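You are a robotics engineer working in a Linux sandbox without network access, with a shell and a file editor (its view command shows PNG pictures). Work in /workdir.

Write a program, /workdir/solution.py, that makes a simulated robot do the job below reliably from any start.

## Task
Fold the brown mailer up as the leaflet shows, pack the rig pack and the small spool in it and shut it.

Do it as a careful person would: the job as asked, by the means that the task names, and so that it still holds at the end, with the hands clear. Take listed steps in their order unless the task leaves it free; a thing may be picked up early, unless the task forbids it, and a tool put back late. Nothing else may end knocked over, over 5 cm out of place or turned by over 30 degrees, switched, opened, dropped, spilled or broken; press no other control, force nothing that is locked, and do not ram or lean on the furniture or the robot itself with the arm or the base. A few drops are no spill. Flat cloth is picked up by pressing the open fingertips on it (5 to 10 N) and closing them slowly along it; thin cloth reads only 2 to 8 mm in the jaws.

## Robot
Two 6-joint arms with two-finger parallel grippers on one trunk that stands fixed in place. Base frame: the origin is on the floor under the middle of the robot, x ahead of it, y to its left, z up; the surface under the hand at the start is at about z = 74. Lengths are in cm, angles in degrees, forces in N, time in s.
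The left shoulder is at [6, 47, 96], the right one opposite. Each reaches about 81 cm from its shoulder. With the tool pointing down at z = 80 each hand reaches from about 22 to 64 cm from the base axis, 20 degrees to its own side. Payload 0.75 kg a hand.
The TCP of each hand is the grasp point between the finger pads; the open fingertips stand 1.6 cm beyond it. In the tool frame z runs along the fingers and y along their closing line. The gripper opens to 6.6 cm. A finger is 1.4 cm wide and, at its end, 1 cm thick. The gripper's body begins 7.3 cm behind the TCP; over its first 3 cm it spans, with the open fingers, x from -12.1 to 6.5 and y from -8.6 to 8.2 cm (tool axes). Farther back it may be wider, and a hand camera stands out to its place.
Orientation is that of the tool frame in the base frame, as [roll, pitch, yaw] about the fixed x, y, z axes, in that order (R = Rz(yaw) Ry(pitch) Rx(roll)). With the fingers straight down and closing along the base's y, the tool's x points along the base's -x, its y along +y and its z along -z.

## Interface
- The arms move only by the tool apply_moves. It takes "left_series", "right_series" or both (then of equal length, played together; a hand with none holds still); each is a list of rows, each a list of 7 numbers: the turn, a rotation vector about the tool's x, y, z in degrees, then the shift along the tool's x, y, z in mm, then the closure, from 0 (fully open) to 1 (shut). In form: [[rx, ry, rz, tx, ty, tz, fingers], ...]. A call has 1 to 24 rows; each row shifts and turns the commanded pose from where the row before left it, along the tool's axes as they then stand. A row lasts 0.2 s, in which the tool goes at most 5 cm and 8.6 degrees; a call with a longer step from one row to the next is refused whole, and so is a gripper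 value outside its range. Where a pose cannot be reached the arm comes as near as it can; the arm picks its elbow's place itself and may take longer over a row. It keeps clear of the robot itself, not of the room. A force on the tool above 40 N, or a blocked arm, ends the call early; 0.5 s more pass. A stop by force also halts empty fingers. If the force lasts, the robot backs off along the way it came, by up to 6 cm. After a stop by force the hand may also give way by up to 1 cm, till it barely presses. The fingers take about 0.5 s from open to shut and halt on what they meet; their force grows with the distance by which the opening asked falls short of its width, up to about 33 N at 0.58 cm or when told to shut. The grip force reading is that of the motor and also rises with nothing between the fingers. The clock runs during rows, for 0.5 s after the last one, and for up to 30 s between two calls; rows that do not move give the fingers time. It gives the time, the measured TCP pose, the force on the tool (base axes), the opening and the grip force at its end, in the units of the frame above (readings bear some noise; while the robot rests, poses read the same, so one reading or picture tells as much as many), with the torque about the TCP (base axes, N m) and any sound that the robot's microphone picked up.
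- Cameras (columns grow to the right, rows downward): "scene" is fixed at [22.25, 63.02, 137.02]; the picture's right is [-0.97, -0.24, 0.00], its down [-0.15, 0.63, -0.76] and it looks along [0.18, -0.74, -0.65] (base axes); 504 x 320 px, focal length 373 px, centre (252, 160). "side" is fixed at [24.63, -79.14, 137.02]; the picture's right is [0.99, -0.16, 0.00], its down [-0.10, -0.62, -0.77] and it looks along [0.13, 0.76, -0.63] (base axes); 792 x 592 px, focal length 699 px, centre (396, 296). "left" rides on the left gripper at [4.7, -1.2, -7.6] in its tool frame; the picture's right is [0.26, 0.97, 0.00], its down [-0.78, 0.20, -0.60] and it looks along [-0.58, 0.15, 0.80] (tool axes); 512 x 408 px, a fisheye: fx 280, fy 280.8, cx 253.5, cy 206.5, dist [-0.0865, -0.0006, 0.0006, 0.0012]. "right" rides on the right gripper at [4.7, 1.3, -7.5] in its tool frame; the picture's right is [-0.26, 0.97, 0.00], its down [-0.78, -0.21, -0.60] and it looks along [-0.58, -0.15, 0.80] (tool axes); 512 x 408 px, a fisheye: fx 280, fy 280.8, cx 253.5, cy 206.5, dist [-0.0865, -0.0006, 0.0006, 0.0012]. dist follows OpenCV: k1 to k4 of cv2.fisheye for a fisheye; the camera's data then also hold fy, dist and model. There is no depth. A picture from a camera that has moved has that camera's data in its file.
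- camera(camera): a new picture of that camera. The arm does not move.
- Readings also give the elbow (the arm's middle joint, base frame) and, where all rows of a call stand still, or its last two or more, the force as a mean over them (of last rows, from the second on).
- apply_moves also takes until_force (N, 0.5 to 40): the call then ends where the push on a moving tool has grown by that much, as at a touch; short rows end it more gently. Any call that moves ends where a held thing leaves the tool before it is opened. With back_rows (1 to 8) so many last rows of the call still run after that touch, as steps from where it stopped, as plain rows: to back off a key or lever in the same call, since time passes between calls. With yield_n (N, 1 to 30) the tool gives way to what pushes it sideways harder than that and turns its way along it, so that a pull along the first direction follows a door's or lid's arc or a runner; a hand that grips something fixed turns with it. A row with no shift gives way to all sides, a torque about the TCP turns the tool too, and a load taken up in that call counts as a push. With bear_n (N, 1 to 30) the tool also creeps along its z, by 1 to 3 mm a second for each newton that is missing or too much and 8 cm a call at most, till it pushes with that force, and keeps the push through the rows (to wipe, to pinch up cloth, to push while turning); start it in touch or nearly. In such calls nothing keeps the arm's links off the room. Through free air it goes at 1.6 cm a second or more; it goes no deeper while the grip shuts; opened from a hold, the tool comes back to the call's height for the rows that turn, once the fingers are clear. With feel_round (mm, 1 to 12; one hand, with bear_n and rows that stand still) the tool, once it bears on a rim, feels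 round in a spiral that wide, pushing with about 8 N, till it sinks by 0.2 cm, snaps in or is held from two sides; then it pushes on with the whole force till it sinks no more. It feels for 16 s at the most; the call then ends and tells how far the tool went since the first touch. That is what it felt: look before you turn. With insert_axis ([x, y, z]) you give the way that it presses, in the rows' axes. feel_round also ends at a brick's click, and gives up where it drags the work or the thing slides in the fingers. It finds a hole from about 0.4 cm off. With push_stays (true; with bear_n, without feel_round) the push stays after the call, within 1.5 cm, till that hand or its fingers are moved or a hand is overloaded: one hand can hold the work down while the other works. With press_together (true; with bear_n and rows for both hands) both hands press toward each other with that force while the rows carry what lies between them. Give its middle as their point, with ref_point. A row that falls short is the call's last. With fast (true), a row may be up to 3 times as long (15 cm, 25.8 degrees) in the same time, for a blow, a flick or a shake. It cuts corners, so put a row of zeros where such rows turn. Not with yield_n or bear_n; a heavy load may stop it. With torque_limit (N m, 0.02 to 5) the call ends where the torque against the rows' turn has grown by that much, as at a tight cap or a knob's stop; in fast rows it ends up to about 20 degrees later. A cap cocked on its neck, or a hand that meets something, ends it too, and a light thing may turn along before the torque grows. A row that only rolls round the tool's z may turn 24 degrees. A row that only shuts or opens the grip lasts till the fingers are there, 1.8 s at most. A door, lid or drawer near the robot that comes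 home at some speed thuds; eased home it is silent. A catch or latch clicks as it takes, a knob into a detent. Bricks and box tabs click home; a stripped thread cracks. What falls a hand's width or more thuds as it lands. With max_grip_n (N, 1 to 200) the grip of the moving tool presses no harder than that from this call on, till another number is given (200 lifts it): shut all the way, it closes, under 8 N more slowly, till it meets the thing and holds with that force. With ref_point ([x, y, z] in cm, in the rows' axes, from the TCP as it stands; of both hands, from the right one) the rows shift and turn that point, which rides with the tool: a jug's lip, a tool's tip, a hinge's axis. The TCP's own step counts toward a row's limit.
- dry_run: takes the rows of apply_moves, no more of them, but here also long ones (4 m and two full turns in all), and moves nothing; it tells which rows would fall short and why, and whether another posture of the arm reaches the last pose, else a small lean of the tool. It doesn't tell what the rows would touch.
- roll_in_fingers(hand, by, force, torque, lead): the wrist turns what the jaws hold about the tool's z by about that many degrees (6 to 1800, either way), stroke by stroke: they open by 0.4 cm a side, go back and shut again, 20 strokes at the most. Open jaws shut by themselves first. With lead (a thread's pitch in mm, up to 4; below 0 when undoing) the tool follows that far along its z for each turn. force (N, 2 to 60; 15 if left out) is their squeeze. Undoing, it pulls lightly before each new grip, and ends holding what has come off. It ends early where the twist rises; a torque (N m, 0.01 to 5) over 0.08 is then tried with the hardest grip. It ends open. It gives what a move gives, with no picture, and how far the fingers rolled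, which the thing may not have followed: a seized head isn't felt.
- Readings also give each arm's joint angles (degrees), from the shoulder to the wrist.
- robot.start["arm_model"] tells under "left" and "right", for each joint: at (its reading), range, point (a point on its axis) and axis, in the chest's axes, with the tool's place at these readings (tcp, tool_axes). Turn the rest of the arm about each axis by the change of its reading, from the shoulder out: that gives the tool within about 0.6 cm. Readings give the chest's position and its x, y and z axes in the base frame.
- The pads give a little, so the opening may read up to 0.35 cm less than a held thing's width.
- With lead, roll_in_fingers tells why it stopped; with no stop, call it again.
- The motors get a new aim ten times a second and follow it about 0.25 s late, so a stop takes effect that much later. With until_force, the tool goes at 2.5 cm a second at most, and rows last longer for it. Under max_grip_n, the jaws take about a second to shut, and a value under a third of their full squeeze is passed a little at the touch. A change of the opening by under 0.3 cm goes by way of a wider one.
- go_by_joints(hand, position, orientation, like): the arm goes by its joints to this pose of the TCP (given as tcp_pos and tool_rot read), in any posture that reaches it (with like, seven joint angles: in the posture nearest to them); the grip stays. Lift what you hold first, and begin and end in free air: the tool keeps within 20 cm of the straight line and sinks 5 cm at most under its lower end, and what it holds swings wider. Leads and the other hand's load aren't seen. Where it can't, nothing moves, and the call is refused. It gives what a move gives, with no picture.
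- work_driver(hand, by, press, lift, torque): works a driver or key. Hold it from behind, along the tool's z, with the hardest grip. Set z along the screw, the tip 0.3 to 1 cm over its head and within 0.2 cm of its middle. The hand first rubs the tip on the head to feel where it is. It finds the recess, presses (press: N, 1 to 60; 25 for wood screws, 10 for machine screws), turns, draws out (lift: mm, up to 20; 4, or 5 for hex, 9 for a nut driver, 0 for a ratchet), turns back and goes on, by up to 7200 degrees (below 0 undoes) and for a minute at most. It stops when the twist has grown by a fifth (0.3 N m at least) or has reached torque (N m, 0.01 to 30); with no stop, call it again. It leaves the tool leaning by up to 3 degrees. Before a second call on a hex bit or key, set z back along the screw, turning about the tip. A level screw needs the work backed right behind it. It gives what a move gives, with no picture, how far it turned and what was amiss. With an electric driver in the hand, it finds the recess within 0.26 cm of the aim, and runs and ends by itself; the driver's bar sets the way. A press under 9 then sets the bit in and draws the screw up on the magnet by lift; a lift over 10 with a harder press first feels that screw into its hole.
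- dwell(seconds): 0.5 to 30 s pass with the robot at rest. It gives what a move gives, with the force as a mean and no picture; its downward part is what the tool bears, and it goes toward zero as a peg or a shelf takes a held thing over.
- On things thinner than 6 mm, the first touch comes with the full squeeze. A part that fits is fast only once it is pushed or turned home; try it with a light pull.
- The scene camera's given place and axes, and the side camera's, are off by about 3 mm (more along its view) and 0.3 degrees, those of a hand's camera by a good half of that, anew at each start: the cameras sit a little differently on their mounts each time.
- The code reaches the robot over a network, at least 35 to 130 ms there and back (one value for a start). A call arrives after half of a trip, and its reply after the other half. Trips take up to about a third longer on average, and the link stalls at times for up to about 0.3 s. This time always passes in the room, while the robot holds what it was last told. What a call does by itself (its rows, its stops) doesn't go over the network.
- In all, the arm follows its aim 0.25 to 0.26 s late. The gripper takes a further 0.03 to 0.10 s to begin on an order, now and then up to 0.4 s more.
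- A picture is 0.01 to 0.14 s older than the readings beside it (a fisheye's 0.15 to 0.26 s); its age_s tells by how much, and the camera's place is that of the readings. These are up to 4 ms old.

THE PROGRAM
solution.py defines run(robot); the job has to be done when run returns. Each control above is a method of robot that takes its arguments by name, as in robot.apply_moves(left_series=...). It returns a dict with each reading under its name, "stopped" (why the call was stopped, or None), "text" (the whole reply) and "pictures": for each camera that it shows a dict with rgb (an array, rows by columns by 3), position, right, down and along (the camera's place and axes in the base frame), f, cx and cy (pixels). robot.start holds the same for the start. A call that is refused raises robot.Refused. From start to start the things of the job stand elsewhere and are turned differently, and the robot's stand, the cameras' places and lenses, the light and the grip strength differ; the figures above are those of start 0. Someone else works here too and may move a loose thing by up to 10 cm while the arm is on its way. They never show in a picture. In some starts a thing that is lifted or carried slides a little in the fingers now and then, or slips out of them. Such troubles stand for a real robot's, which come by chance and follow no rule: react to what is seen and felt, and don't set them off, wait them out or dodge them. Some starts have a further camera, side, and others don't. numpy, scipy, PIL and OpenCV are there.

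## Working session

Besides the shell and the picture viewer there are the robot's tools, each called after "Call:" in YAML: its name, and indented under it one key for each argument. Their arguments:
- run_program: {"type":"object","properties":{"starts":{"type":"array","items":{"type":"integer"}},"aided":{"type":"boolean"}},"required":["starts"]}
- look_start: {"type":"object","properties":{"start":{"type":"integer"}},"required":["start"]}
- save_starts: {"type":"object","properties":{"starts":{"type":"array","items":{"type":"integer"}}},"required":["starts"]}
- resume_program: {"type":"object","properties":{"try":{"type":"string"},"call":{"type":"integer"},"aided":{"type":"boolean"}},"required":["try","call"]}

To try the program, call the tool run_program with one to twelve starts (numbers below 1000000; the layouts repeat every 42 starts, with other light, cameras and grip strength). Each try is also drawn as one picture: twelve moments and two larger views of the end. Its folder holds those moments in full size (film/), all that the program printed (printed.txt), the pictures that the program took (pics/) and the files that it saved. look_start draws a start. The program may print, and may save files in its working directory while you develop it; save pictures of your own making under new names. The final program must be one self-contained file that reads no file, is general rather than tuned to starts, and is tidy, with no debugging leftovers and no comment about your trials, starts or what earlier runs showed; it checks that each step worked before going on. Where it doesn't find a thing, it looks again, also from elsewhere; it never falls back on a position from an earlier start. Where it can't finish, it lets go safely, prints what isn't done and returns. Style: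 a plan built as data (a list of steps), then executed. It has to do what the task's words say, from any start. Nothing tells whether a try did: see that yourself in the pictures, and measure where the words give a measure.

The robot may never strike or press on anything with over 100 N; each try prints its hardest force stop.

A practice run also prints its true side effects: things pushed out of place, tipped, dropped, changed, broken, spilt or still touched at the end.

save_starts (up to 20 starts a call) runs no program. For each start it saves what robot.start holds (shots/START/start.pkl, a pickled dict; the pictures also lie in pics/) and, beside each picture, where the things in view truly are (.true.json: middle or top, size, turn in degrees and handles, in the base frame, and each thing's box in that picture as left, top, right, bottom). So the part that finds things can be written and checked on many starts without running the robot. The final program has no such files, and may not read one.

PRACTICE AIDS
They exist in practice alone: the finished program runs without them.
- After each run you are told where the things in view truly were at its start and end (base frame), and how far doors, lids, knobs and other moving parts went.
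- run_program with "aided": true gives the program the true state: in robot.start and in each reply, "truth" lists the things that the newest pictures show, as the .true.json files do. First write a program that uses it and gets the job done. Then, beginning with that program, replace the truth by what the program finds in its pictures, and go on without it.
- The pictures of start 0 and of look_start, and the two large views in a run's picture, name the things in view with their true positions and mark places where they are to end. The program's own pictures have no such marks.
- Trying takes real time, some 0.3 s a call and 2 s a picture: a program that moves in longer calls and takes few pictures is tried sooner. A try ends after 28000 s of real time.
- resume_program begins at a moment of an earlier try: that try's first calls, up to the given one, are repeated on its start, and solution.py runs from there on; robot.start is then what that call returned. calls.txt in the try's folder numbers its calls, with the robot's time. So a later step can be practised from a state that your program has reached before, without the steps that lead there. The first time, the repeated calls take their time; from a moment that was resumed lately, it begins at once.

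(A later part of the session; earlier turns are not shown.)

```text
truly, at the start (base frame, cm): brown mailer middle [36.4, 11.4, 74.1], turned -68.0 degrees; rig pack middle [49.7, -20.2, 75.7], turned -45.0 degrees; brown mailer inside top [36.8, 11.6, 74.3], turned -68.0 degrees; small spool middle [43.2, -26.8, 75.7], turned -45.0 degrees; brown mailer front wall middle [29.0, 8.3, 74.1], turned to 0.0 degrees (shut 90.0, open 0.0); brown mailer left outer wall middle [31.9, 22.3, 74.1], turned to -0.0 degrees (shut 90.0, open 0.0); order board middle [46.6, -23.4, 74.4], turned -45.0 degrees; brown mailer left front ear middle [25.0, 18.3, 74.1], turned to -0.0 degrees (shut 90.0, open 0.0); brown mailer back wall middle [43.9, 14.5, 74.1], turned to -0.0 degrees (shut 90.0, open 0.0); brown mailer left wall top middle [30.7, 25.3, 74.1], turned to -0.0 degrees (shut 90.0, open 0.0); brown mailer left back ear middle [39.6, 24.3, 74.1], turned to 0.0 degrees (shut 90.0, open 0.0); brown mailer right inner wall middle [43.3, -5.4, 74.1], turned to -0.0 degrees (shut 90.0, open 0.0); brown mailer right front ear middle [33.2, -1.5, 74.1], turned to -0.0 degrees (shut 90.0, open 0.0); brown mailer right outer wall middle [40.9, 0.5, 74.1], turned to -0.0 degrees (shut 90.0, open 0.0); brown mailer left inner wall middle [29.5, 28.2, 74.1], turned to -0.0 degrees (shut 90.0, open 0.0); brown mailer right wall top middle [42.1, -2.5, 74.1], turned to -0.0 degrees (shut 90.0, open 0.0)
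truly, at the end (base frame, cm): brown mailer middle [31.9, 11.1, 74.1], turned -103.0 degrees; blue beaded hook middle [41.2, -42.6, 75.6], turned -96.0 degrees; yellow beaded hook middle [32.7, -40.8, 75.6], turned -82.0 degrees; red beaded hook middle [50.9, -41.2, 75.6], turned -76.0 degrees; blue rig braid middle [42.0, -52.8, 75.0]; yellow rig braid middle [34.0, -51.3, 75.0]; rig parts board middle [42.0, -52.5, 74.7], turned -90.0 degrees; red rig braid middle [50.8, -51.9, 75.0]; brown mailer left wall top middle [33.8, 19.4, 80.0], turned to 89.6 degrees (shut 90.0, open 0.0); order board middle [46.6, -23.4, 74.4], turned -45.0 degrees; brown mailer left outer wall middle [33.8, 19.8, 77.1], turned to 89.5 degrees (shut 90.0, open 0.0); brown mailer left back ear middle [36.8, 18.7, 77.1], turned to 89.4 degrees (shut 90.0, open 0.0); brown mailer left lid wing middle [34.0, 18.3, 77.9], turned to 97.1 degrees (shut 90.0, open 0.0); yellow lead weight middle [34.6, -59.7, 75.7], turned -104.0 degrees; brown mailer left inner wall middle [33.7, 19.1, 77.1], turned to 89.6 degrees (shut 90.0, open 0.0); brown mailer left front ear middle [30.6, 20.1, 77.1], turned to 89.4 degrees (shut 90.0, open 0.0)
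truly, parts that move: brown mailer front wall turns from 90 (shut) to 0 (open) degrees: 0 at the start, 0 to 149.8 on the way, 84 at the end; brown mailer left outer wall turns from 90 (shut) to 0 (open) degrees: -0 at the start, -0 to 90.5 on the way, 89.5 at the end; brown mailer left front ear turns from 90 (shut) to 0 (open) degrees: -0 at the start, -32.2 to 145.7 on the way, 89.4 at the end; brown mailer back wall turns from 90 (shut) to 0 (open) degrees: -0 at the start, -0.3 to 131.9 on the way, 86.2 at the end; brown mailer left wall top turns from 90 (shut) to 0 (open) degrees: -0 at the start, -0 to 99.1 on the way, 89.6 at the end; brown mailer left back ear turns from 90 (shut) to 0 (open) degrees: 0 at the start, -16.1 to 159.4 on the way, 89.4 at the end; brown mailer right inner wall turns from 90 (shut) to 0 (open) degrees: -0 at the start, -0 to 109.2 on the way, 87.9 at the end; brown mailer right front ear turns from 90 (shut) to 0 (open) degrees: -0 at the start, -32.2 to 143.6 on the way, 89.4 at the end
0 s: survey
68 s: drag
79 s: ratchet back earL
92 s: ratchet back earL
104 s: carry
121 s: ratchet front
136 s: ratchet front
148 s: ratchet front
161 s: crease front
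200 s: raise back
235 s: raise back
270 s: hold back
304 s: recline
321 s: fold ear back earL
345 s: fold ear front earL
364 s: fold ear front earL
383 s: right front
398 s: close left
426 s: seat L
434 s: tip up
457 s: fold ear back earR
475 s: fold ear front earR
492 s: close right
529 s: seat R
538 s: pack rig pack
575 s: pack small spool
604 s: hold lid
634 s: clasp lid
657 s: fold wing
678 s: fold wing
695 s: curl tuck
723 s: hold down
748 s: clasp lid
Trying again: the right wing got away.
767 s: hold down
782 s: clasp lid
799 s: curl tuck
819 s: prop
835 s: tuck in
854 s: press lid

start 151: the program ran to its end; ended at 751 s after 460 calls; force stops 2, the hardest at 49 N; side effects: none; picture: runs/101_start151/film.png
truly, at the start (base frame, cm): brown mailer middle [36.8, 12.2, 74.1], turned -85.0 degrees; rig pack middle [35.3, -15.1, 75.7], turned -5.0 degrees; brown mailer inside top [37.2, 12.2, 74.3], turned -85.0 degrees; small spool middle [34.6, -24.3, 75.7], turned -5.0 degrees; brown mailer left outer wall middle [35.8, 23.9, 74.1], turned to -0.0 degrees (shut 90.0, open 0.0); brown mailer back wall middle [44.8, 12.9, 74.1], turned to -0.0 degrees (shut 90.0, open 0.0); brown mailer left back ear middle [43.8, 23.6, 74.1], turned to 0.0 degrees (shut 90.0, open 0.0); brown mailer left wall top middle [35.5, 27.2, 74.1], turned to -0.0 degrees (shut 90.0, open 0.0); brown mailer front wall middle [28.8, 11.6, 74.1], turned to 0.0 degrees (shut 90.0, open 0.0); brown mailer left front ear middle [28.0, 22.3, 74.1], turned to -0.0 degrees (shut 90.0, open 0.0); brown mailer left inner wall middle [35.3, 30.3, 74.1], turned to -0.0 degrees (shut 90.0, open 0.0); brown mailer left lid wing middle [51.9, 23.3, 74.1], turned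 to 0.0 degrees (shut 90.0, open 0.0); brown mailer lid middle [52.7, 13.5, 74.1], turned to -0.0 degrees (shut 90.0, open 0.0); brown mailer right back ear middle [45.5, 2.2, 74.1], turned to 0.0 degrees (shut 90.0, open 0.0); brown mailer right outer wall middle [37.7, 0.5, 74.1], turned to -0.0 degrees (shut 90.0, open 0.0); order board middle [35.0, -19.5, 74.4], turned -5.0 degrees
truly, at the end (base frame, cm): brown mailer middle [31.6, 8.6, 74.1], turned -98.0 degrees; rig pack middle [35.3, -15.1, 75.7], turned -5.0 degrees; brown mailer inside top [32.0, 8.5, 74.3], turned -98.0 degrees; small spool middle [34.6, -24.3, 75.7], turned -5.0 degrees; blue beaded hook middle [36.2, -37.6, 75.6], turned -96.0 degrees; red beaded hook middle [45.9, -36.2, 75.6], turned -76.0 degrees; blue rig braid middle [37.0, -47.8, 75.0]; red rig braid middle [45.8, -46.9, 75.0]; rig parts board middle [37.0, -47.5, 74.7], turned -90.0 degrees; brown mailer left lid wing middle [42.7, 16.8, 83.1], turned to 0.2 degrees (shut 90.0, open 0.0); yellow beaded hook middle [27.7, -35.8, 75.6], turned -82.0 degrees; yellow rig braid middle [29.0, -46.3, 75.0]; red lead weight middle [46.0, -55.7, 75.7], turned -95.0 degrees; brown mailer left wall top middle [32.8, 17.0, 80.0], turned to 86.2 degrees (shut 90.0, open 0.0); blue lead weight middle [37.0, -57.2, 75.7], turned -80.0 degrees; yellow lead weight middle [29.6, -54.7, 75.7], turned -104.0 degrees
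truly, parts that move: brown mailer left outer wall turns from 90 (shut) to 0 (open) degrees: -0 at the start, -0 to 90.5 on the way, 89.5 at the end; brown mailer back wall turns from 90 (shut) to 0 (open) degrees: -0 at the start, -0.2 to 133.6 on the way, 83.1 at the end; brown mailer left back ear turns from 90 (shut) to 0 (open) degrees: 0 at the start, -16 to 158.9 on the way, 89.5 at the end; brown mailer left wall top turns from 90 (shut) to 0 (open) degrees: -0 at the start, -0.1 to 99.5 on the way, 86.2 at the end; brown mailer front wall turns from 90 (shut) to 0 (open) degrees: 0 at the start, 0 to 151.7 on the way, 91 at the end; brown mailer left front ear turns from 90 (shut) to 0 (open) degrees: -0 at the start, -39 to 148.2 on the way, 89.4 at the end; brown mailer left inner wall turns from 90 (shut) to 0 (open) degrees: -0 at the start, -0 to 111.3 on the way, 93 at the end; brown mailer left lid wing turns from 90 (shut) to 0 (open) degrees: 0 at the start, 0 to 0.4 on the way, 0.2 at the end
0 s: survey
68 s: drag
78 s: ratchet back earL
91 s: ratchet back earL
103 s: carry
118 s: ratchet front
133 s: ratchet front
146 s: ratchet front
158 s: crease front
198 s: raise back
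232 s: raise back
248 s: hold back
263 s: recline
281 s: fold ear back earL
301 s: fold ear front earL
322 s: right front
336 s: close left
365 s: seat L
374 s: tip up
398 s: fold ear back earR
417 s: fold ear back earR
433 s: fold ear front earR
449 s: fold ear front earR
465 s: close right
Trying again: stopped in row 4 (right hand): the force on the tool passed its limit at 49 N (the readings are from after the stop); the commanded pose is now the measured one.
547 s: tip up
563 s: close right
606 s: tip up
631 s: close right
675 s: tip up
689 s: close right
Not done: closing the right side, packing the rig pack, packing the small spool, folding the wings and the tuck flap in and shutting the lid.
```

```bash
cd /workdir; ls; wc -l parts/*; ls runs | tail -30
```

```text
__pycache__
build.sh
ck
fake.py
harness.py
last.sh
mailer.py
mc.py
mc5.py
old
old2
parts
pics
rec.py
runs
scan.py
shots
solution.py
start0
tools
view
   358 parts/1_base.py
   189 parts/2_model.py
   522 parts/3_eyes.py
   267 parts/4_moves.py
   822 parts/5_job.py
   160 parts/7_plan.py
  2318 total
097_start122
097_start123
097_start124
097_start125
097_start126
097_start127
099_start128
099_start129
099_start130
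099_start131
099_start132
099_start133
099_start134
099_start135
099_start136
099_start137
099_start138
099_start139
101_start140
101_start141
101_start142
101_start143
101_start144
101_start145
101_start146
101_start147
101_start148
101_start149
101_start150
101_start151
```

```bash
cd /workdir; cat parts/7_*.py; for s in 141 142 148 151; do echo == $s; cat runs/101_start$s/printed.txt | tail -40; done
```

```text
# ---------------------------------------------------------------- the plan

@dataclass
class Step:
    """What to do, how to tell that it is done, and how often to try."""
    act: callable
    done: callable
    args: tuple = ()
    tries: int = 2
    needed: bool = True

    def __str__(self):
        words = [self.act.__name__] + [getattr(arg, 'name', arg) for arg in self.args[:1]]
        return ' '.join(words).replace('_', ' ')


@dataclass
class Stage:
    """Steps that are begun again from the first when one of them fails. The last one is the stage's aim."""
    name: str
    steps: list
    rounds: int = 3


def past(name, angle):
    return lambda job: (job.box[name] - angle) * np.sign(angle) >= 0


def either(*tests):
    return lambda job: any(test(job) for test in tests)


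def holding(*names):
    return lambda job: any(map(job.holds, names))


def touching_at(*names):
    return lambda job: any(grip.name in names for grip in job.grips.values())


def near(station, within):
    return lambda job: job.box.apart(job.box.moved(station(job))) < within


def stands_in(job, ear):
    """The ear has been swept over and has stayed in. A little less will do after a second sweep, and for a
    back ear that is hard to get at by now."""
    easy = job.sweeps[ear] == 1 and (ear.startswith('front') or not job.sweeps['front_ear' + ear[-1]])
    return job.sweeps[ear] and job.box[ear] > (79 if easy else 73)


def ears_folded(side):
    """Each ear comes twice, as the push on one may drag the other out. Under a raised side flap they are left alone."""
    return [Step(Job.fold_ear, either(partial(stands_in, ear=ear), past('outer' + side, 30)), (ear,), 3)
            for ear in ears(side) * 2]


def front_is_up(job):
    """High enough to be pushed over. Each stroke slides the blank away, which leaves the hand room to get in lower."""
    return job.box['front'] > (21 if not near(Job.folding, 4)(job) else 32 if job.round else 27)


def has_corner(job):
    return touching_at('corner')(job) and job.box['tuck'] > 72


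def made_fast(side):
    return [Step(Job.latch_again, lambda job: side in job.latched, (side,), 1, False),
            Step(Job.seat, lambda job: side in job.seated, (side,))]


TUCKED = past('lid', 62)
PLAN = [
    Stage('finding the blank', [Step(Job.survey, lambda job: job.table is not None, tries=4)], 1),
    Stage('raising an ear as a handle', [
        Step(Job.drag, near(Job.folding, 6), tries=4, needed=False),
        Step(Job.ratchet, past('back_earL', 36), ('back_earL', 7.6), 6)]),
    Stage('folding the front wall up', [
        Step(Job.carry, near(Job.folding, 3)),
        Step(Job.ratchet, past('front', 11), ('front', 3), 4),
        Step(Job.ratchet, front_is_up, ('front', 3), 3, False),
        Step(Job.crease_front, past('front', 78), tries=1)], 6),
    Stage('folding the back wall up', [
        Step(Job.carry, near(Job.folding, 3)),
        Step(Job.raise_back, past('back', 55))]),
    Stage('closing the left side', [
        Step(Job.raise_back, either(near(Job.boxing, 6), past('back_earL', 30)), tries=1, needed=False),
        Step(Job.hold_back, holding('back')),
        Step(Job.recline, past('lid', -38)),
        *ears_folded('L'),
        Step(Job.right_front, past('front', 84)),
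        Step(Job.close_left, past('outerL', 82), tries=1),
        *made_fast('L')], 4),
    Stage('closing the right side', [
        Step(Job.tip_up, either(holding('wall'), past('outerR', 82))),
        *ears_folded('R'),
        Step(Job.close_right, past('outerR', 82), tries=1),
        *made_fast('R')], 4),
    *[Stage('packing the ' + item.name, [Step(Job.pack, lambda job, name=item.name: name in job.packed, (item,))], 4)
      for item in (PACK, SPOOL)],
    Stage('folding the wings and the tuck flap in and shutting the lid', [
        Step(Job.hold_lid, either(past('wingL', 40), holding('lid', 'wing'))),
        Step(Job.hold_down, either(touching_at('lid', 'strip', 'wing'), TUCKED)),
        Step(Job.clasp_lid, either(holding('wing'), TUCKED), tries=1),
        Step(Job.fold_wing, either(past('wingL', 84), TUCKED), tries=3),
        Step(Job.curl_tuck, either(has_corner, TUCKED), tries=1),
        Step(Job.prop, either(touching_at('prop'), TUCKED), tries=1, needed=False),
        Step(Job.tuck_in, TUCKED, tries=1),
        Step(Job.press_lid, lambda job: job.presses and job.box['lid'] > max(90 - 5 * job.presses, 78))], 5),
]


def recover(job, why):
    print(f'Trying again: {why}.')
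    for arm in sorted((job.left, job.right), key=lambda arm: arm in job.grips):
        try:
            job.back_off(arm)
        except (Stuck, job.rig.robot.Refused):
            job.grips.pop(arm, None)
    try:
        job.find_again()
    except (Stuck, job.rig.robot.Refused) as why:
        print(f'Still {why}.')


def take(job, step):
    """Try a step till it is done."""
    for job.attempt in range(step.tries):
        if step.done(job):
            break
        held = bool(job.grips)
        print(f'{job.rig.time:.0f} s: {step}')
        try:
            step.act(job, *step.args)
        except (Stuck, job.rig.robot.Refused) as why:
            recover(job, why)
            if held:
                return False
    return step.done(job) or not step.needed


def complete(job, stage):
    for job.round in range(stage.rounds):
        if stage.steps[-1].done(job) or all(take(job, step) for step in stage.steps):
            return True
    return False


def run(robot):
    job = Job(robot)
    for index, stage in enumerate(PLAN):
        if not complete(job, stage):
            print('Not done: ' + ', '.join(later.name for later in PLAN[index:]) + '.')
            break
    for arm in sorted((job.left, job.right), key=lambda arm: arm in job.grips):
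        for _ in range(2):
            try:
                job.park(arm)
            except (Stuck, robot.Refused) as why:
                recover(job, why)
== 141
0 s: survey
66 s: drag
76 s: ratchet back earL
89 s: ratchet back earL
101 s: carry
117 s: ratchet front
132 s: ratchet front
144 s: ratchet front
156 s: crease front
195 s: raise back
228 s: hold back
Trying again: the right arm has no room for the joints.
228 s: hold back
Trying again: the right arm has no room for the joints.
228 s: hold back
Trying again: the right arm has no room for the joints.
228 s: hold back
Trying again: the right arm has no room for the joints.
228 s: hold back
Trying again: the right arm has no room for the joints.
228 s: hold back
Trying again: the right arm has no room for the joints.
228 s: hold back
Trying again: the right arm has no room for the joints.
228 s: hold back
Trying again: the right arm has no room for the joints.
Not done: closing the left side, closing the right side, packing the rig pack, packing the small spool, folding the wings and the tuck flap in and shutting the lid.
== 142
131 s: ratchet front
143 s: ratchet front
154 s: ratchet front
165 s: ratchet front
177 s: crease front
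212 s: carry
228 s: raise back
265 s: hold back
297 s: recline
313 s: fold ear back earL
332 s: fold ear front earL
349 s: fold ear front earL
365 s: right front
382 s: close left
406 s: seat L
414 s: tip up
429 s: fold ear back earR
446 s: fold ear front earR
471 s: fold ear front earR
496 s: fold ear front earR
512 s: fold ear front earR
529 s: close right
567 s: seat R
593 s: pack rig pack
Trying again: the rig pack is not where it was.
608 s: pack rig pack
Trying again: the right arm has no room for the joints.
613 s: pack rig pack
Trying again: the right arm has no room for the joints.
613 s: pack rig pack
Trying again: the right arm has no room for the joints.
613 s: pack rig pack
Trying again: the right arm has no room for the joints.
613 s: pack rig pack
Trying again: the right arm has no room for the joints.
613 s: pack rig pack
Trying again: the right arm has no room for the joints.
613 s: pack rig pack
Trying again: the right arm has no room for the joints.
Not done: packing the rig pack, packing the small spool, folding the wings and the tuck flap in and shutting the lid.
== 148
0 s: survey
69 s: drag
78 s: drag
87 s: drag
96 s: drag
104 s: ratchet back earL
117 s: ratchet back earL
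128 s: carry
143 s: ratchet front
157 s: ratchet front
169 s: ratchet front
Trying again: stopped in row 8 (left hand): the force on the tool passed its limit at 40 N (the readings are from after the stop); the commanded pose is now the measured one.
182 s: crease front
224 s: carry
243 s: raise back
277 s: hold back
290 s: recline
307 s: fold ear back earL
327 s: fold ear front earL
346 s: right front
360 s: right front
368 s: right front
376 s: right front
384 s: right front
392 s: right front
401 s: right front
410 s: right front
Not done: closing the left side, closing the right side, packing the rig pack, packing the small spool, folding the wings and the tuck flap in and shutting the lid.
== 151
0 s: survey
68 s: drag
78 s: ratchet back earL
91 s: ratchet back earL
103 s: carry
118 s: ratchet front
133 s: ratchet front
146 s: ratchet front
158 s: crease front
198 s: raise back
232 s: raise back
248 s: hold back
263 s: recline
281 s: fold ear back earL
301 s: fold ear front earL
322 s: right front
336 s: close left
365 s: seat L
374 s: tip up
398 s: fold ear back earR
417 s: fold ear back earR
433 s: fold ear front earR
449 s: fold ear front earR
465 s: close right
Trying again: stopped in row 4 (right hand): the force on the tool passed its limit at 49 N (the readings are from after the stop); the commanded pose is now the measured one.
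547 s: tip up
563 s: close right
606 s: tip up
631 s: close right
675 s: tip up
689 s: close right
Not done: closing the right side, packing the rig pack, packing the small spool, folding the wings and the tuck flap in and shutting the lid.
```

```bash
cd /workdir; sed -n 1,420p parts/5_job.py
```

```text
# ---------------------------------------------------------------- the moves, as ways

SPINS = range(0, 360, 30)
MIDDLE = -1.5   # where along the mailer the lid is shut


def straddle_ways(box, name, along, spin, lean, top, tilt, press=19, width=None):
    """Raise a flat panel a little: one finger presses beside its hinge, the other
    squeezes its edge, and the hand tips over about the first one."""
    hinge, azimuth, size = ((along, -5.15), 90, 5.8) if name == 'front' else ((-8.5, along), 0, 4.8)
    reach = size * cosd(box[name]) + CARD / 2 * sind(box[name])
    inset = np.clip(6.15 - reach, .45, .5 + max(box[name], 0) / 25)
    span, tight = min(OPEN, reach + inset + .9), reach + inset - .3
    inward, foot = box.R @ heading(azimuth), box.at(*hinge, 0)

    def at(angle, apart, force, gap, up=0, rows=1):
        across = inward * cosd(angle) - EZ * sind(angle)
        if angle >= 0:
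            p = foot + (inset + .85) * inward + CARD * EZ - (apart / 2 + .85) * across
        else:
            p = foot + inset * inward + max(CARD, (apart + .85) * sind(-angle)) * EZ - apart / 2 * across
        return Way(p + (up + .67 * abs(sind(lean))) * EZ, box.tool(azimuth, angle, azimuth + spin, lean), gap,
                   -force * EZ, rows)
    width, gap = width or tight, tight - 1.1
    last = width - .012 * top
    return ([at(tilt - .5, span, 0, span, 1.5 + size * sind(box[name])), at(tilt - .5, span, 0, span, .6),
             at(tilt, span, press, span, rows=3)], [at(tilt, tight, press, gap, rows=2)],
            [at(tilt, tight, force, tight, rows=2) for force in (press - 17, press - 17, press - 6)],
            [at(angle, width - .012 * angle, press, gap) for angle in np.arange(1, top + 1, 5.)],
            [at(top, last, 0, gap, .3, 2), at(top - 5, last, 0, OPEN, 1), at(0, OPEN, 0, OPEN, 1.5), at(0, OPEN, 0, OPEN, 6)])


def pinch_ways(box, first, name, at, depth, azimuth, sign, slack):
    """Fork a panel, some way in from its edge, and shut on it so that it turns to the first state."""
    p, R = first.pinch(name, at, azimuth, sign)
    edge, up, shut = at + depth * heading(azimuth)[:2], first.panel(name)[0][:, 2], []
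    for state in [box] + box.toward(first):
        gap = depth * abs(np.tan(np.radians(first[name] - state[name])))
        shut.append(Way(p + state.on(name, *edge) - first.on(name, *edge) + up * gap / 2, R, gap + CARD, box=state))
    p, gap = shut[0].p, min(shut[0].gap + 2 * slack, OPEN)
    return ([Way(p - (depth + 2) * R[:, 2], R, gap), Way(p, touch=1)],
            [replace(shut[0], rows=2)] + shut[1:] + [Way(gap=0, rows=2)])


def push_ways(box, name, point, top, rest, axes, shun=()):
    """The shut fingertips push a panel over to the angle top and let it come back."""
    def at(angle, off=0):
        state, R = box.folded(**{name: angle}), axes(angle)
        p = touching(state, name, point, R, off)
        return Way(np.r_[p[:2], max(p[2], TABLE + lowest(R) + .3)], R, 0, box=state, shun=shun)
    first, last = at(box[name], 1.2), at(rest, 1)
    return ([replace(first, p=first.p - 6 * first.R[:, 2]), first] + [at(a) for a in np.linspace(box[name], top, 14)],
            [at(a) for a in np.linspace(top, rest + 8, 6)] + [last, replace(last, p=last.p - 6 * last.R[:, 2])])


def front_ways(box, along, under, spin, aside, top, rest):
    """The shut fingertips push the front wall over from behind its upper edge, hard near the end."""
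    def at(angle, off=0):
        state, tilt = box.folded(front=angle), np.interp(angle, (40, 80), (under, 10))
        R, depth = turn(-aside * box.R[:, 1]) @ box.tool(270, tilt, spin), np.interp(angle, (25, 45), (1, 1.4))
        p = behind(state.on('front', along, -10.95, -CARD / 2), box.R[:, 1], EZ, max(angle, 77 - tilt), depth, R, 0, off)
        push = unit(state.panel('front')[0][:, 2] - EZ) * np.interp(angle, (132, 150), (0, 20))
        return Way(np.r_[p[:2], max(p[2], TABLE + lowest(R) + .1)], R, 0, push, box=state)
    sweep = lambda a, b, step: [at(angle) for angle in np.linspace(a, b, int(abs(b - a) / step) + 2)]
    first, last = at(box['front'], 1.3), at(rest, 1)
    return ([replace(first, p=first.p + 5 * EZ), first] + sweep(box['front'], top, 8),
            sweep(top, rest + 4, 10) + [last, replace(last, p=last.p + 6 * EZ)])


def recline_ways(box, azimuth, spin, top):
    """The shut fingertips bend the lid back by the end of the tuck flap."""
    def at(angle, off=0):
        state, R = box.folded(lid=angle), box.tool(azimuth, 20, spin)
        edge = state.on('tuck', -2, 26.2, CARD / 2)
        return Way(behind(edge, box.R[:, 1], EZ, 180 - box['back'] - angle, 2.6, R, 0, off), R, 0, box=state)
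    first, last = at(box['lid'], 2), at(.45 * top, 1.5)
    return ([replace(first, p=first.p + 4 * EZ), first] + [at(a) for a in np.linspace(box['lid'], top, 9)],
            [at(a) for a in np.linspace(top, top / 2, 4)] + [last, replace(last, p=last.p + 4 * EZ)])


def astride(box, side, along, spin, lean, thickness=1., height=1.):
    """The hand's pose with a finger on either side of a side wall."""
    return box.at(SIDE[side] * (8.98 - thickness / 2), along, height), box.tool(0, 0, spin, lean)


def ears(side):
    return 'back_ear' + side, 'front_ear' + side


def side_angles(side, outer=0, top=0, inner=0):
    return {'outer' + side: outer, 'top' + side: top, 'inner' + side: inner}


def side_outcomes(side):
    """A side that is latched, one that has sprung half open, one that is stuck on the way, and a flap that got away."""
    return [{**side_angles(side, *flap), **dict.fromkeys(ears(side), ear)} for *flap, ear in
            ((90, 79, 100, 90), (51, 54, 62, 82), (51, 37, 67, 82), (85, 48, 82, 86), (51, 54, 38, 82), (51, 54, 15, 82),
             (51, 30, 30, 82), (52, 38, -35, 82), (30, 15, 15, 82), (10, 3, 3, 82))]


def side_ways(side, along, spin, lean, raised, level, under):
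    """One finger comes in below the angle under, scoops the side flap up and rolls it over; the other stays
    outside the wall. Once the flap's edge is off the finger, the mailer goes from raised to level.
    A flap that has sprung half open is first set upright by the outer finger."""
    sign = SIDE[side]
    outer, top, inner = (raised[name] for name in side_angles(side))
    # The three hinges' angles, the hand's tilt and opening, and how far under the flap's edge the finger is.
    keys = np.array([[under, top, inner, 42, 0, 1.7], [25, top + 3, inner + 3, 36, 0, 2.3],
                     [50, top + 8, inner + 8, 20, 0, 2.6], [85, top + 18, inner + 18, 12, 2.5, 2.6],
                     [90, 45, 45, 12, 5.6, 2], [90, 55, 55, 9, 5.2, 1.7], [90, 68, 67, 3, 4, 1.7]])
    sprung = outer > 30 and top + inner > 60
    if sprung:
        keys[:5] = np.linspace([outer - 12, top, inner, 38, 6.4, 1.7], [90, top, inner, 30, 6.4, 1.7], 5)
    elif outer > 22:
        keys[:3, 0] = np.maximum(keys[:3, 0], outer + np.array([-12, 5, 15]))

    def at(t, box):
        *angles, tilt, gap, depth = (np.interp(t, range(7), column) for column in keys.T)
        state, tilt = box.folded(**side_angles(side, *angles)), tilt + box['tip']
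        R = box.tool(90 - 90 * sign, tilt, spin, lean * np.clip(t - 1.4, 0, 1))
        edge = state.on('inner' + side, sign * 20.95, along, -CARD / 2)
        p = behind(edge, -sign * box.R[:, 0], box.R[:, 2], max(sum(angles), 80 - tilt), depth, R, gap + 1e-6)
        if sprung and t <= 4:
            p = state.on('outer' + side, sign * 13.1, along, -CARD / 2) + gap / 2 * R[:, 1] * np.sign(R[2, 1])
        return Way(np.r_[p[:2], max(p[2], TABLE + .9)], R, gap, step=9, box=state)
    sweep = lambda first, last, box: [at(t, box) for t in np.arange(first, last + .1, .25)]
    under, roll = at(0, raised), sweep(5 if sprung else 4.25, 6, level)
    outside = replace(under, p=under.p + 3.5 * sign * raised.R[:, 0], step=3)
    return ([replace(outside, p=outside.p + 5 * EZ), outside, under], sweep(.25, 2.75, raised),
            [at(2.75, box) for box in raised.toward(level, count=6)], sweep(3, 4, level),
            roll + [Way(*astride(level, side, along, spin, lean, 3.8), 3.8, rows=3, box=roll[-1].box)])


def draw_out_ways(box, side, along, spin, twist):
    """The hand goes back out over a side flap and pulls it straight, which frees an edge that is caught in a finger.
    The jaws shut on the way and end open."""
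    sign = SIDE[side]
    return [Way(box.at(sign * x, along, z), box.tool(90 - 90 * sign, tilt, spin, lean), gap, step=1, rows=4)
            for x, z, tilt, lean, gap in ((14, 9, 25, 0, None), (16, 7, 45, 0, 0), (16.5, 7, 45, 0, 3), (18.5, 7.5, 45, twist, 3),
                                          (19.5, 7.5, 48, -twist / 2, 3), (24, 8, 50, 0, 3), (25, 12, 40, 0, 3))]


def held_middle(R):
    """From the fingertips to the middle of an item that they hold."""
    return (THICK / 2 - lowest(R) - .35) * R[:, 2] / R[2, 2]


def lies_too_far(item, place):
    """Whether the right wrist could not get to an item even with the hand leaning far over."""
    along, across, _ = abs((place[:3] - SHOULDER['right']) @ turn(EZ * place[3]))
    return not item.round and math.hypot(along, max(across - 11, 0)) > 58.7


def hook_ways(item, place, tilt, spin):
    """The shut fingertips reach behind an item's far corner and draw it nearer, which also turns it."""
    home = SHOULDER['right'] - place[:3]
    across, along = (axis * np.sign(axis @ home) for axis in turn(EZ * place[3]).T[:2])
    azimuth = math.degrees(math.atan2(home[1], home[0]))
    far, near = (hand_axes(azimuth, angle, azimuth + spin) for angle in (tilt, tilt - 12))
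    p = place[:3] - item.width / 2 * across + 2.2 * along - 2.2 * heading(azimuth) + (lowest(far) - .35) * EZ
    first, last = p - 1.4 * across, p + 5.2 * unit(across + .3 * along)
    return [[Way(first + 5 * EZ, far, 0), Way(first, step=1.5), Way(last, near, step=.8), Way(last - across + .5 * EZ),
             Way(last + 7 * EZ)]]


def pack_ways(box, item, place, slot, gate, grasp, spin, lean):
    """Pick an item up from above, take it round the lid and lay it in the mailer with the jaws across its width.
    At the end it goes a little to the left, out of the way of the lid's right wing."""
    most = 29 - 2 * item.slot       # near the right wall there is less room for a leaning hand
    swing, righting = wrap(box.pose[2] + spin - grasp), np.clip(lean, -most, most) - lean
    axes = lambda part: hand_axes(0, 0, grasp + swing * part, lean + righting * part)
    R0, R1 = axes(0), axes(1)
    p0, p1 = place[:3] - held_middle(R0), box.at(slot, 0, CARD + .9 + THICK / 2) - held_middle(R1)
    lifted, above = p0 + 3.5 * EZ, p1 + 7.4 * (EZ - .5 * R1[:, 2]) / (1 - .5 * R1[2, 2])
    p2 = p1 - .75 * box.R[:, 0]
    gate = np.r_[box.at(gate, -1, 0)[:2], above[2]]
    held, brushed = partial(Way, gap=item.width, touch=-1), box.folded(lid=box['lid'] - 10)
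    return ([Way(p0 - 8 * R0[:, 2], R0, OPEN), Way(p0, step=1.5)],
            [held(lifted, step=1.5)] + [held(lifted + (gate - lifted) * [part, part, min(1, 2 * part)], axes(part))
                                        for part in np.arange(1, 7) / 6],
            [held((gate + above) / 2), held(above, rows=3), Way(p1, step=1.2, box=brushed, shun=('topL', 'topR')),
             Way(p2, rows=3, box=brushed, shun=('topL', 'topR'))],
            [Way(gap=item.width + .35, rows=4, box=brushed), Way(p2 + (above - p1) / 4, step=1), Way(gap=4, rows=3), Way(above),
             Way(above + 5 * EZ, gap=OPEN)])


def clasp(box, name, point, R, slack=OPEN, off=0):
    """One finger touches a flap of the lid near a point; the other keeps some slack behind the lid."""
    normal = box.panel('lid')[0][:, 2]
    sign = np.sign(R[:, 1] @ normal)
    ahead, tip = sign * R[:, 1], touching(box, name, point, R, off, FINGER * [1, sign, 1])
    gap = min(OPEN, max((tip - box.on('lid', 0, 16, -CARD / 2)) @ normal, 0) / (ahead @ normal) + slack)
    return Way(tip - gap / 2 * ahead, R, gap, box=box)


def on_wing(box, side, slope, sign, angle, *more):
    """The hand comes along the lid from one side and clasps that wing, folded to an angle."""
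    R = box.pinch('lid', (0, 0), 90 - SIDE[side] * (90 - slope), sign)[1]
    return clasp(box.folded(**{'wing' + side: angle}), 'wing' + side, (SIDE[side] * 11.5, 16.7), R, *more)


def wing_ways(box, side, slope, sign, top):
    """One finger brings a wing round, and the jaws squeeze it toward the lid. Then they let it go."""
    at, start = partial(on_wing, box, side, slope, sign), min(box['wing' + side], 110)
    first, last = at(start, OPEN, 1.3), at(92, OPEN, .8)
    return ([replace(first, p=first.p - 3 * first.R[:, 2]), first] + [at(angle) for angle in np.linspace(start, 120, 12)] +
            [at(angle, slack) for angle, slack in zip(np.linspace(128, top, 6), (2, 1.2, .6, .3, 0, 0))],
            [replace(at(angle, slack), rows=2) for angle, slack in ((145, .5), (125, 1), (105, 1.5))] +
            [last, replace(last, p=last.p - 3 * last.R[:, 2])])


def on_corner(box, spin, lean, lid, tuck, tilt=-23, slack=OPEN, sink=0, off=0):
    """The hand comes from above and clasps the corner between the lid and the tuck flap."""
    way = clasp(box.folded(lid=lid, tuck=tuck), 'tuck', (MIDDLE, 24.75), box.tool(270, tilt, spin, lean), slack, off)
    return replace(way, p=way.p + sink * way.R[:, 2])


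def curl_ways(box, lean, spin):
    """One finger curls the tuck flap over, and the other comes to rest on the lid."""
    at = partial(on_corner, box, spin, lean, box['lid'])
    first = at(box['tuck'], off=1.5)
    return ([replace(first, p=first.p - 2.5 * first.R[:, 2]), first] + [at(tuck) for tuck in np.linspace(box['tuck'], 100, 10)] +
            [at(104, slack=.8, sink=.3), at(108, slack=0, sink=.4)])


def shut_ways(box, lean, spin):
    """The jaws squeeze the corner and take the tuck flap down behind the front wall. Then the front finger
    lets it go while the rear one presses the lid home. The lid's slope counts from the vertical."""
    upright, tight = 90 - box['back'], 3.8

    def pressing(slope, tilt, gap, push):
        state, across = box.folded(lid=upright + slope, tuck=100), box.R[:, 1] * cosd(tilt) + EZ * sind(tilt)
        p = state.on('lid', MIDDLE, 16.8, -CARD / 2) - max(gap, 4.2) / 2 * across + .67 * abs(sind(lean)) * EZ
        return Way(p, box.tool(270, tilt, spin, lean), gap, -push * EZ, box=state)
    down = [replace(on_corner(box, spin, lean, upright + slope, 116, slope - 32, 0, .4), gap=tight)
            for slope in np.linspace(box['lid'] - upright, 64, 12)]
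    home = [pressing(*key) for key in ((69, 24, tight, 1), (72, 14, tight, 2), (77, 3, 4.9, 3), (83, -6, 5.6, 4), (89, -6, 5.6, 11))]
    return ([replace(down[0], rows=6)] + down[1:] + home,
            [replace(home[-1], p=home[-1].p + rise * EZ, push=NOTHING, rows=2) for rise in (1, 8)])


def prop_ways(box, along, azimuth, tilt, spin):
    """The shut fingertips come to stand against the back wall."""
    R = box.tool(azimuth, tilt, spin)
    clear, against = (touching(box, 'back', (along, 9.2), R, off) for off in (2, -.15))
    return [[Way(clear + box.R @ [13 - along, 1, 2], R, 0), Way(clear), Way(against, step=.8, rows=3)]]


# ---------------------------------------------------------------- the steps

# Where the mailer is best worked on.
FOLDING, BOXING, TIPPED, CLOSING, SHUTTING = (36, 19, -82), (35, 17, -106), (32, 13, -90), (31, 9.5, -92), (31.5, 9.5, -96)
UPRIGHT = 88.5  # a wall that leans in at all stops the side wall's top strip
LEAN = 18       # of the lid, as it goes from the right hand to the left
# The opening, the downward push and the inward tilts with which a side wall's tab is worked into its slot.
ROCKING = [(0, 5, (8, 0, 8)), (.65, 3, (4, -2, 5)), (0, 12, (-5, 11)), (.85, 3, (4, -1, 4)), (0, 18, (-2, 14, 0, 14)),
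           (.5, 8, (-4, 8, -4, 8))]
SIGHTS = [((9, -4, 16), 0, 15, 180), ((8, -4, 9), 0, 40, 180), ((5, -6, 14), 50, 30, 150),
          ((12, -2, 11), -40, 30, 210), ((10, -5, 12), 20, 25, 230), ((12, -3, 15), 0, 35, 130)]
LOOKOUTS = [(38, -18, 96), (50, -8, 96), (32, 0, 98), (34, -34, 96)]


class Job(Hands):
    def __init__(self, robot):
        super().__init__(robot)
        self.round, self.attempt, self.presses = 0, 0, 0
        self.tilts, self.sweeps = {'back_earL': -2.5, 'front': -2.3}, Counter()
        self.stubborn, self.latched, self.seated, self.fetched, self.packed = (set() for _ in range(5))

    def overview(self, x=35, y=8):
        self.park(self.right)
        self.travel(self.left, self.left.posture(np.array([x, y, 100.]), frame(-EZ, EY)), OPEN)
        return [self.eyes.view(name) for name in self.eyes.fixed + ['left']]

    def find_again(self):
        try:
            self.look(odds=6)
        except Stuck:
            self.overview()
            self.look(odds=6)

    def survey(self):
        """Find the blank, learn the arms' and cameras' errors from it, and map the table."""
        eyes = self.eyes
        eyes.forget()
        views = (self.overview(30, 8 + 10 * (self.attempt - 1)) if self.attempt else
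                 [eyes.view(name, picture) for name, picture in self.rig.robot.start['pictures'].items()])
        found = eyes.find_blank(views)
        if not found.good:
            raise Stuck('the blank is not to be seen')
        self.box = found.box
        for view in views:
            eyes.sight(view, self.box)
        for arm in (self.right, self.left):
            self.park(self.other(arm))
            for sight in SIGHTS:
                self.travel(arm, self.sighting(arm, *sight), OPEN)
                views.append(eyes.view(arm.name))
                if eyes.sight(views[-1], self.box):
                    eyes.calibrate(self.box, [eyes.cameras[arm.name]])
            if sum(view.camera.arm is arm for view, _, _ in eyes.shots) < 5:
                raise Stuck(f'the {arm.name} camera does not agree with the others')
        self.box = blank = eyes.calibrate(self.box, list(eyes.cameras.values()))
        views += self.overview()
        eyes.settle(views)
        if eyes.find_blank(views[-1 - len(eyes.fixed):]).box.apart(blank) > 1.5:
            raise Stuck('the blank was moved')
        self.table = Table(views, blank)

    def sighting(self, arm, place, azimuth, tilt, spin):
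        """A posture that looks at the blank from the arm's own side, as near as the arm gets."""
        sign, facing = MIRROR[arm.name], Box([*self.box.pose[:2], -90])
        p = facing.at(sign * place[0], *place[1:])
        R = facing.tool(90 - sign * (90 + azimuth), tilt, spin)
        for back in range(0, 40, 2):
            q = arm.posture(p + back * unit((SHOULDER[arm.name] - p) * [.3, 1, 0]) + [max(30 - p[0], 0), 0, 0], R)
            if q is not None and leeway(q) > 8:
                return q
        raise Stuck('the blank is out of reach')

    def folding(self):
        """Where the walls are folded up: there the left hand has to fit between the front wall and the stand."""
        arm, ideal = self.left, Box(FOLDING)
        way = straddle_ways(ideal, 'front', 3, 0, 0, 0, -2.5)[0][-1]
        as_read = hand_points(*arm.pose(arm.posture(way.p, way.R), np.zeros(12)), OPEN) - 3 * EZ
        return self.station(FOLDING, self.box, (as_read - [*FOLDING[:2], 0]) @ ideal.R, 12)

    def boxing(self):
        return self.station(BOXING, self.box.folded(back=80, back_earL=0), swing=12)

    def drag(self):
        """Two pressing fingertips take the flat blank along, about two thirds as far as they go."""
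        there = self.folding()

        def part():
            off = there - self.box.pose
            return self.box.moved(self.box.pose + off * min(1, 10 / length(off[:2]), 20 / max(abs(off[2]), 1)))

        def plan(x, spin):
            box, goal = self.box, part()
            p, R = box.at(x, 0, CARD), box.tool(0, 0, spin)
            end = p + (goal.at(x, 0, CARD) - p) / .68
            return ([Way(p + 7 * EZ, R, OPEN), Way(p + .8 * EZ), Way(p, push=-9 * EZ, rows=2)],
                    [Way(end, turn(EZ * (goal.pose[2] - box.pose[2]) / .6) @ R, step=1.5),
                     Way(end + .5 * EZ, push=NOTHING), Way(end + 9 * EZ)])
        _, (down, along) = self.begin(self.left, plan, product((-1, -5, 3), (0, 180)))
        self.go(self.left, *down)
        self.rig.bear(self.left, 7)
        self.go(self.left, *along)
        self.box = part()
        self.look()

    def ratchet(self, name, along):
        """One stroke that bends a flat panel further up; it springs back by more than half. After a stroke
        that only slid the blank, the inner finger is set lower; after one that missed the edge, the outer one."""
        arm, angle = self.left, self.box[name]
        force, top = 11, 41 if name != 'front' else 31 if angle < 7 else 36
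        plan = lambda spin, lean, *felt: straddle_ways(self.box, name, along, spin, lean, top, self.tilts[name], *felt)
        key, (down, *_) = self.begin(arm, plan, product((0, 180), (0, 15) if name != 'front' else (0,)), [name])
        self.go(arm, *down)
        press = self.rig.bear(arm, 18)
        _, squeeze, ease, *_ = plan(*key, press)
        self.go(arm, *squeeze, squeeze=force)
        edge, inward = (((along, -10.95), self.box.R[:, 1]) if name == 'front' else ((-13.3, along), self.box.R[:, 0]))
        if (self.box.on(name, *edge) - arm.pose(arm.q)[0]) @ inward - arm.width / 2 > .35 and name in self.stubborn:
            self.go(arm, *ease, squeeze=force + 7)      # friction has held the outer finger short of the edge
            press = self.rig.bear(arm, 18)
            self.go(arm, *plan(*key, press)[1], squeeze=force)
        before, (*_, lift, leave) = self.box, plan(*key, press, arm.width)
        self.box = self.box.folded(**{name: angle + 10})
        self.maybe(**{name: (0, 56)})
        self.go(arm, *lift, squeeze=force, sliding=True)
        self.go(arm, *leave, squeeze=force, sliding=True)
        self.look()
        self.stubborn.discard(name)
        if self.box[name] < angle + 5 < 20:
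            self.stubborn.add(name)
            self.tilts[name] = np.clip(self.tilts[name] + (.8 if self.box.apart(before) > (.7 if name == 'front' else 1.2) else -.6), -4, -.5)

    def pinch(self, arm, name, at, keys, route, firsts=(0,), slack=.9, but=(), push=None):
        """Pinch a panel and lead the mailer along a route. A key tells the azimuth from which the hand
        comes and how far from there the edge is; the firsts are turns that the panel may make as the fingers shut."""
        def plan(first, key, sign):
            azimuth, depth = key
            start = self.box.folded(**{name: self.box[name] + first})
            states = [start] + start.toward(*route(start))
            return (*pinch_ways(self.box, start, name, np.array(at), depth, azimuth, sign, slack),
                    [Way(*state.pinch(name, at, azimuth, sign), box=state) for state in states[::3] + states[-1:]])
        (_, (azimuth, depth), sign), (fork, shut, lead) = self.begin(arm, plan, ranked(firsts, keys, (1, -1), cost=.1), [name, *but])
        self.go(arm, *fork, free=True)
        self.grips[arm] = Grip(name, partial(Box.pinch, name=name, at=at, azimuth=azimuth, sign=sign), back=max(depth + 2, 5))
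        self.go(arm, *shut, sliding=True)
        if not self.holds(name):
            raise Stuck(f'the {arm.name} hand missed the {name}')
        self.box = lead[0].box
        if push:
            self.lead(arm, *route(self.box), push=push)
            self.look()

    def carry(self):
        """Slide the blank to its place by the raised ear."""
        there = self.folding()

        def route(box):
            up = box.folded(back_earL=88)
            return [up.folded(lift=.5), up.moved(there).folded(lift=.5), up.moved(there).folded(back_earL=52)]
        self.pinch(self.left, 'back_earL', (-11.1, 7.7), [(180, 2.2), (200, 2.3), (160, 2.3)], route, (15, 8))
        self.maybe(back_earL=(18, 60))
        self.lead(self.left, *route(self.box))
        self.let_go(self.left)
        self.box = self.box.folded(back_earL=46)
        self.look()

    def push(self, arm, name, plan, keys, seconds, rest, but=(), **also):
        """Push a panel over, give its crease time to set, and let it spring back."""
        _, (over, back) = self.begin(arm, plan, keys, [name, *but], 1.2)
        before, self.box = self.box, self.box.folded(**{name: rest}, **also)
        near = {other: (self.box[other] - 14, self.box[other] + 14) for other in [*also, *over[0].shun] if self.box[other] > 0}
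        self.maybe(**{name: sorted((before[name], rest * 1.15))}, **near)
        self.go(arm, *over, sliding=True)
```

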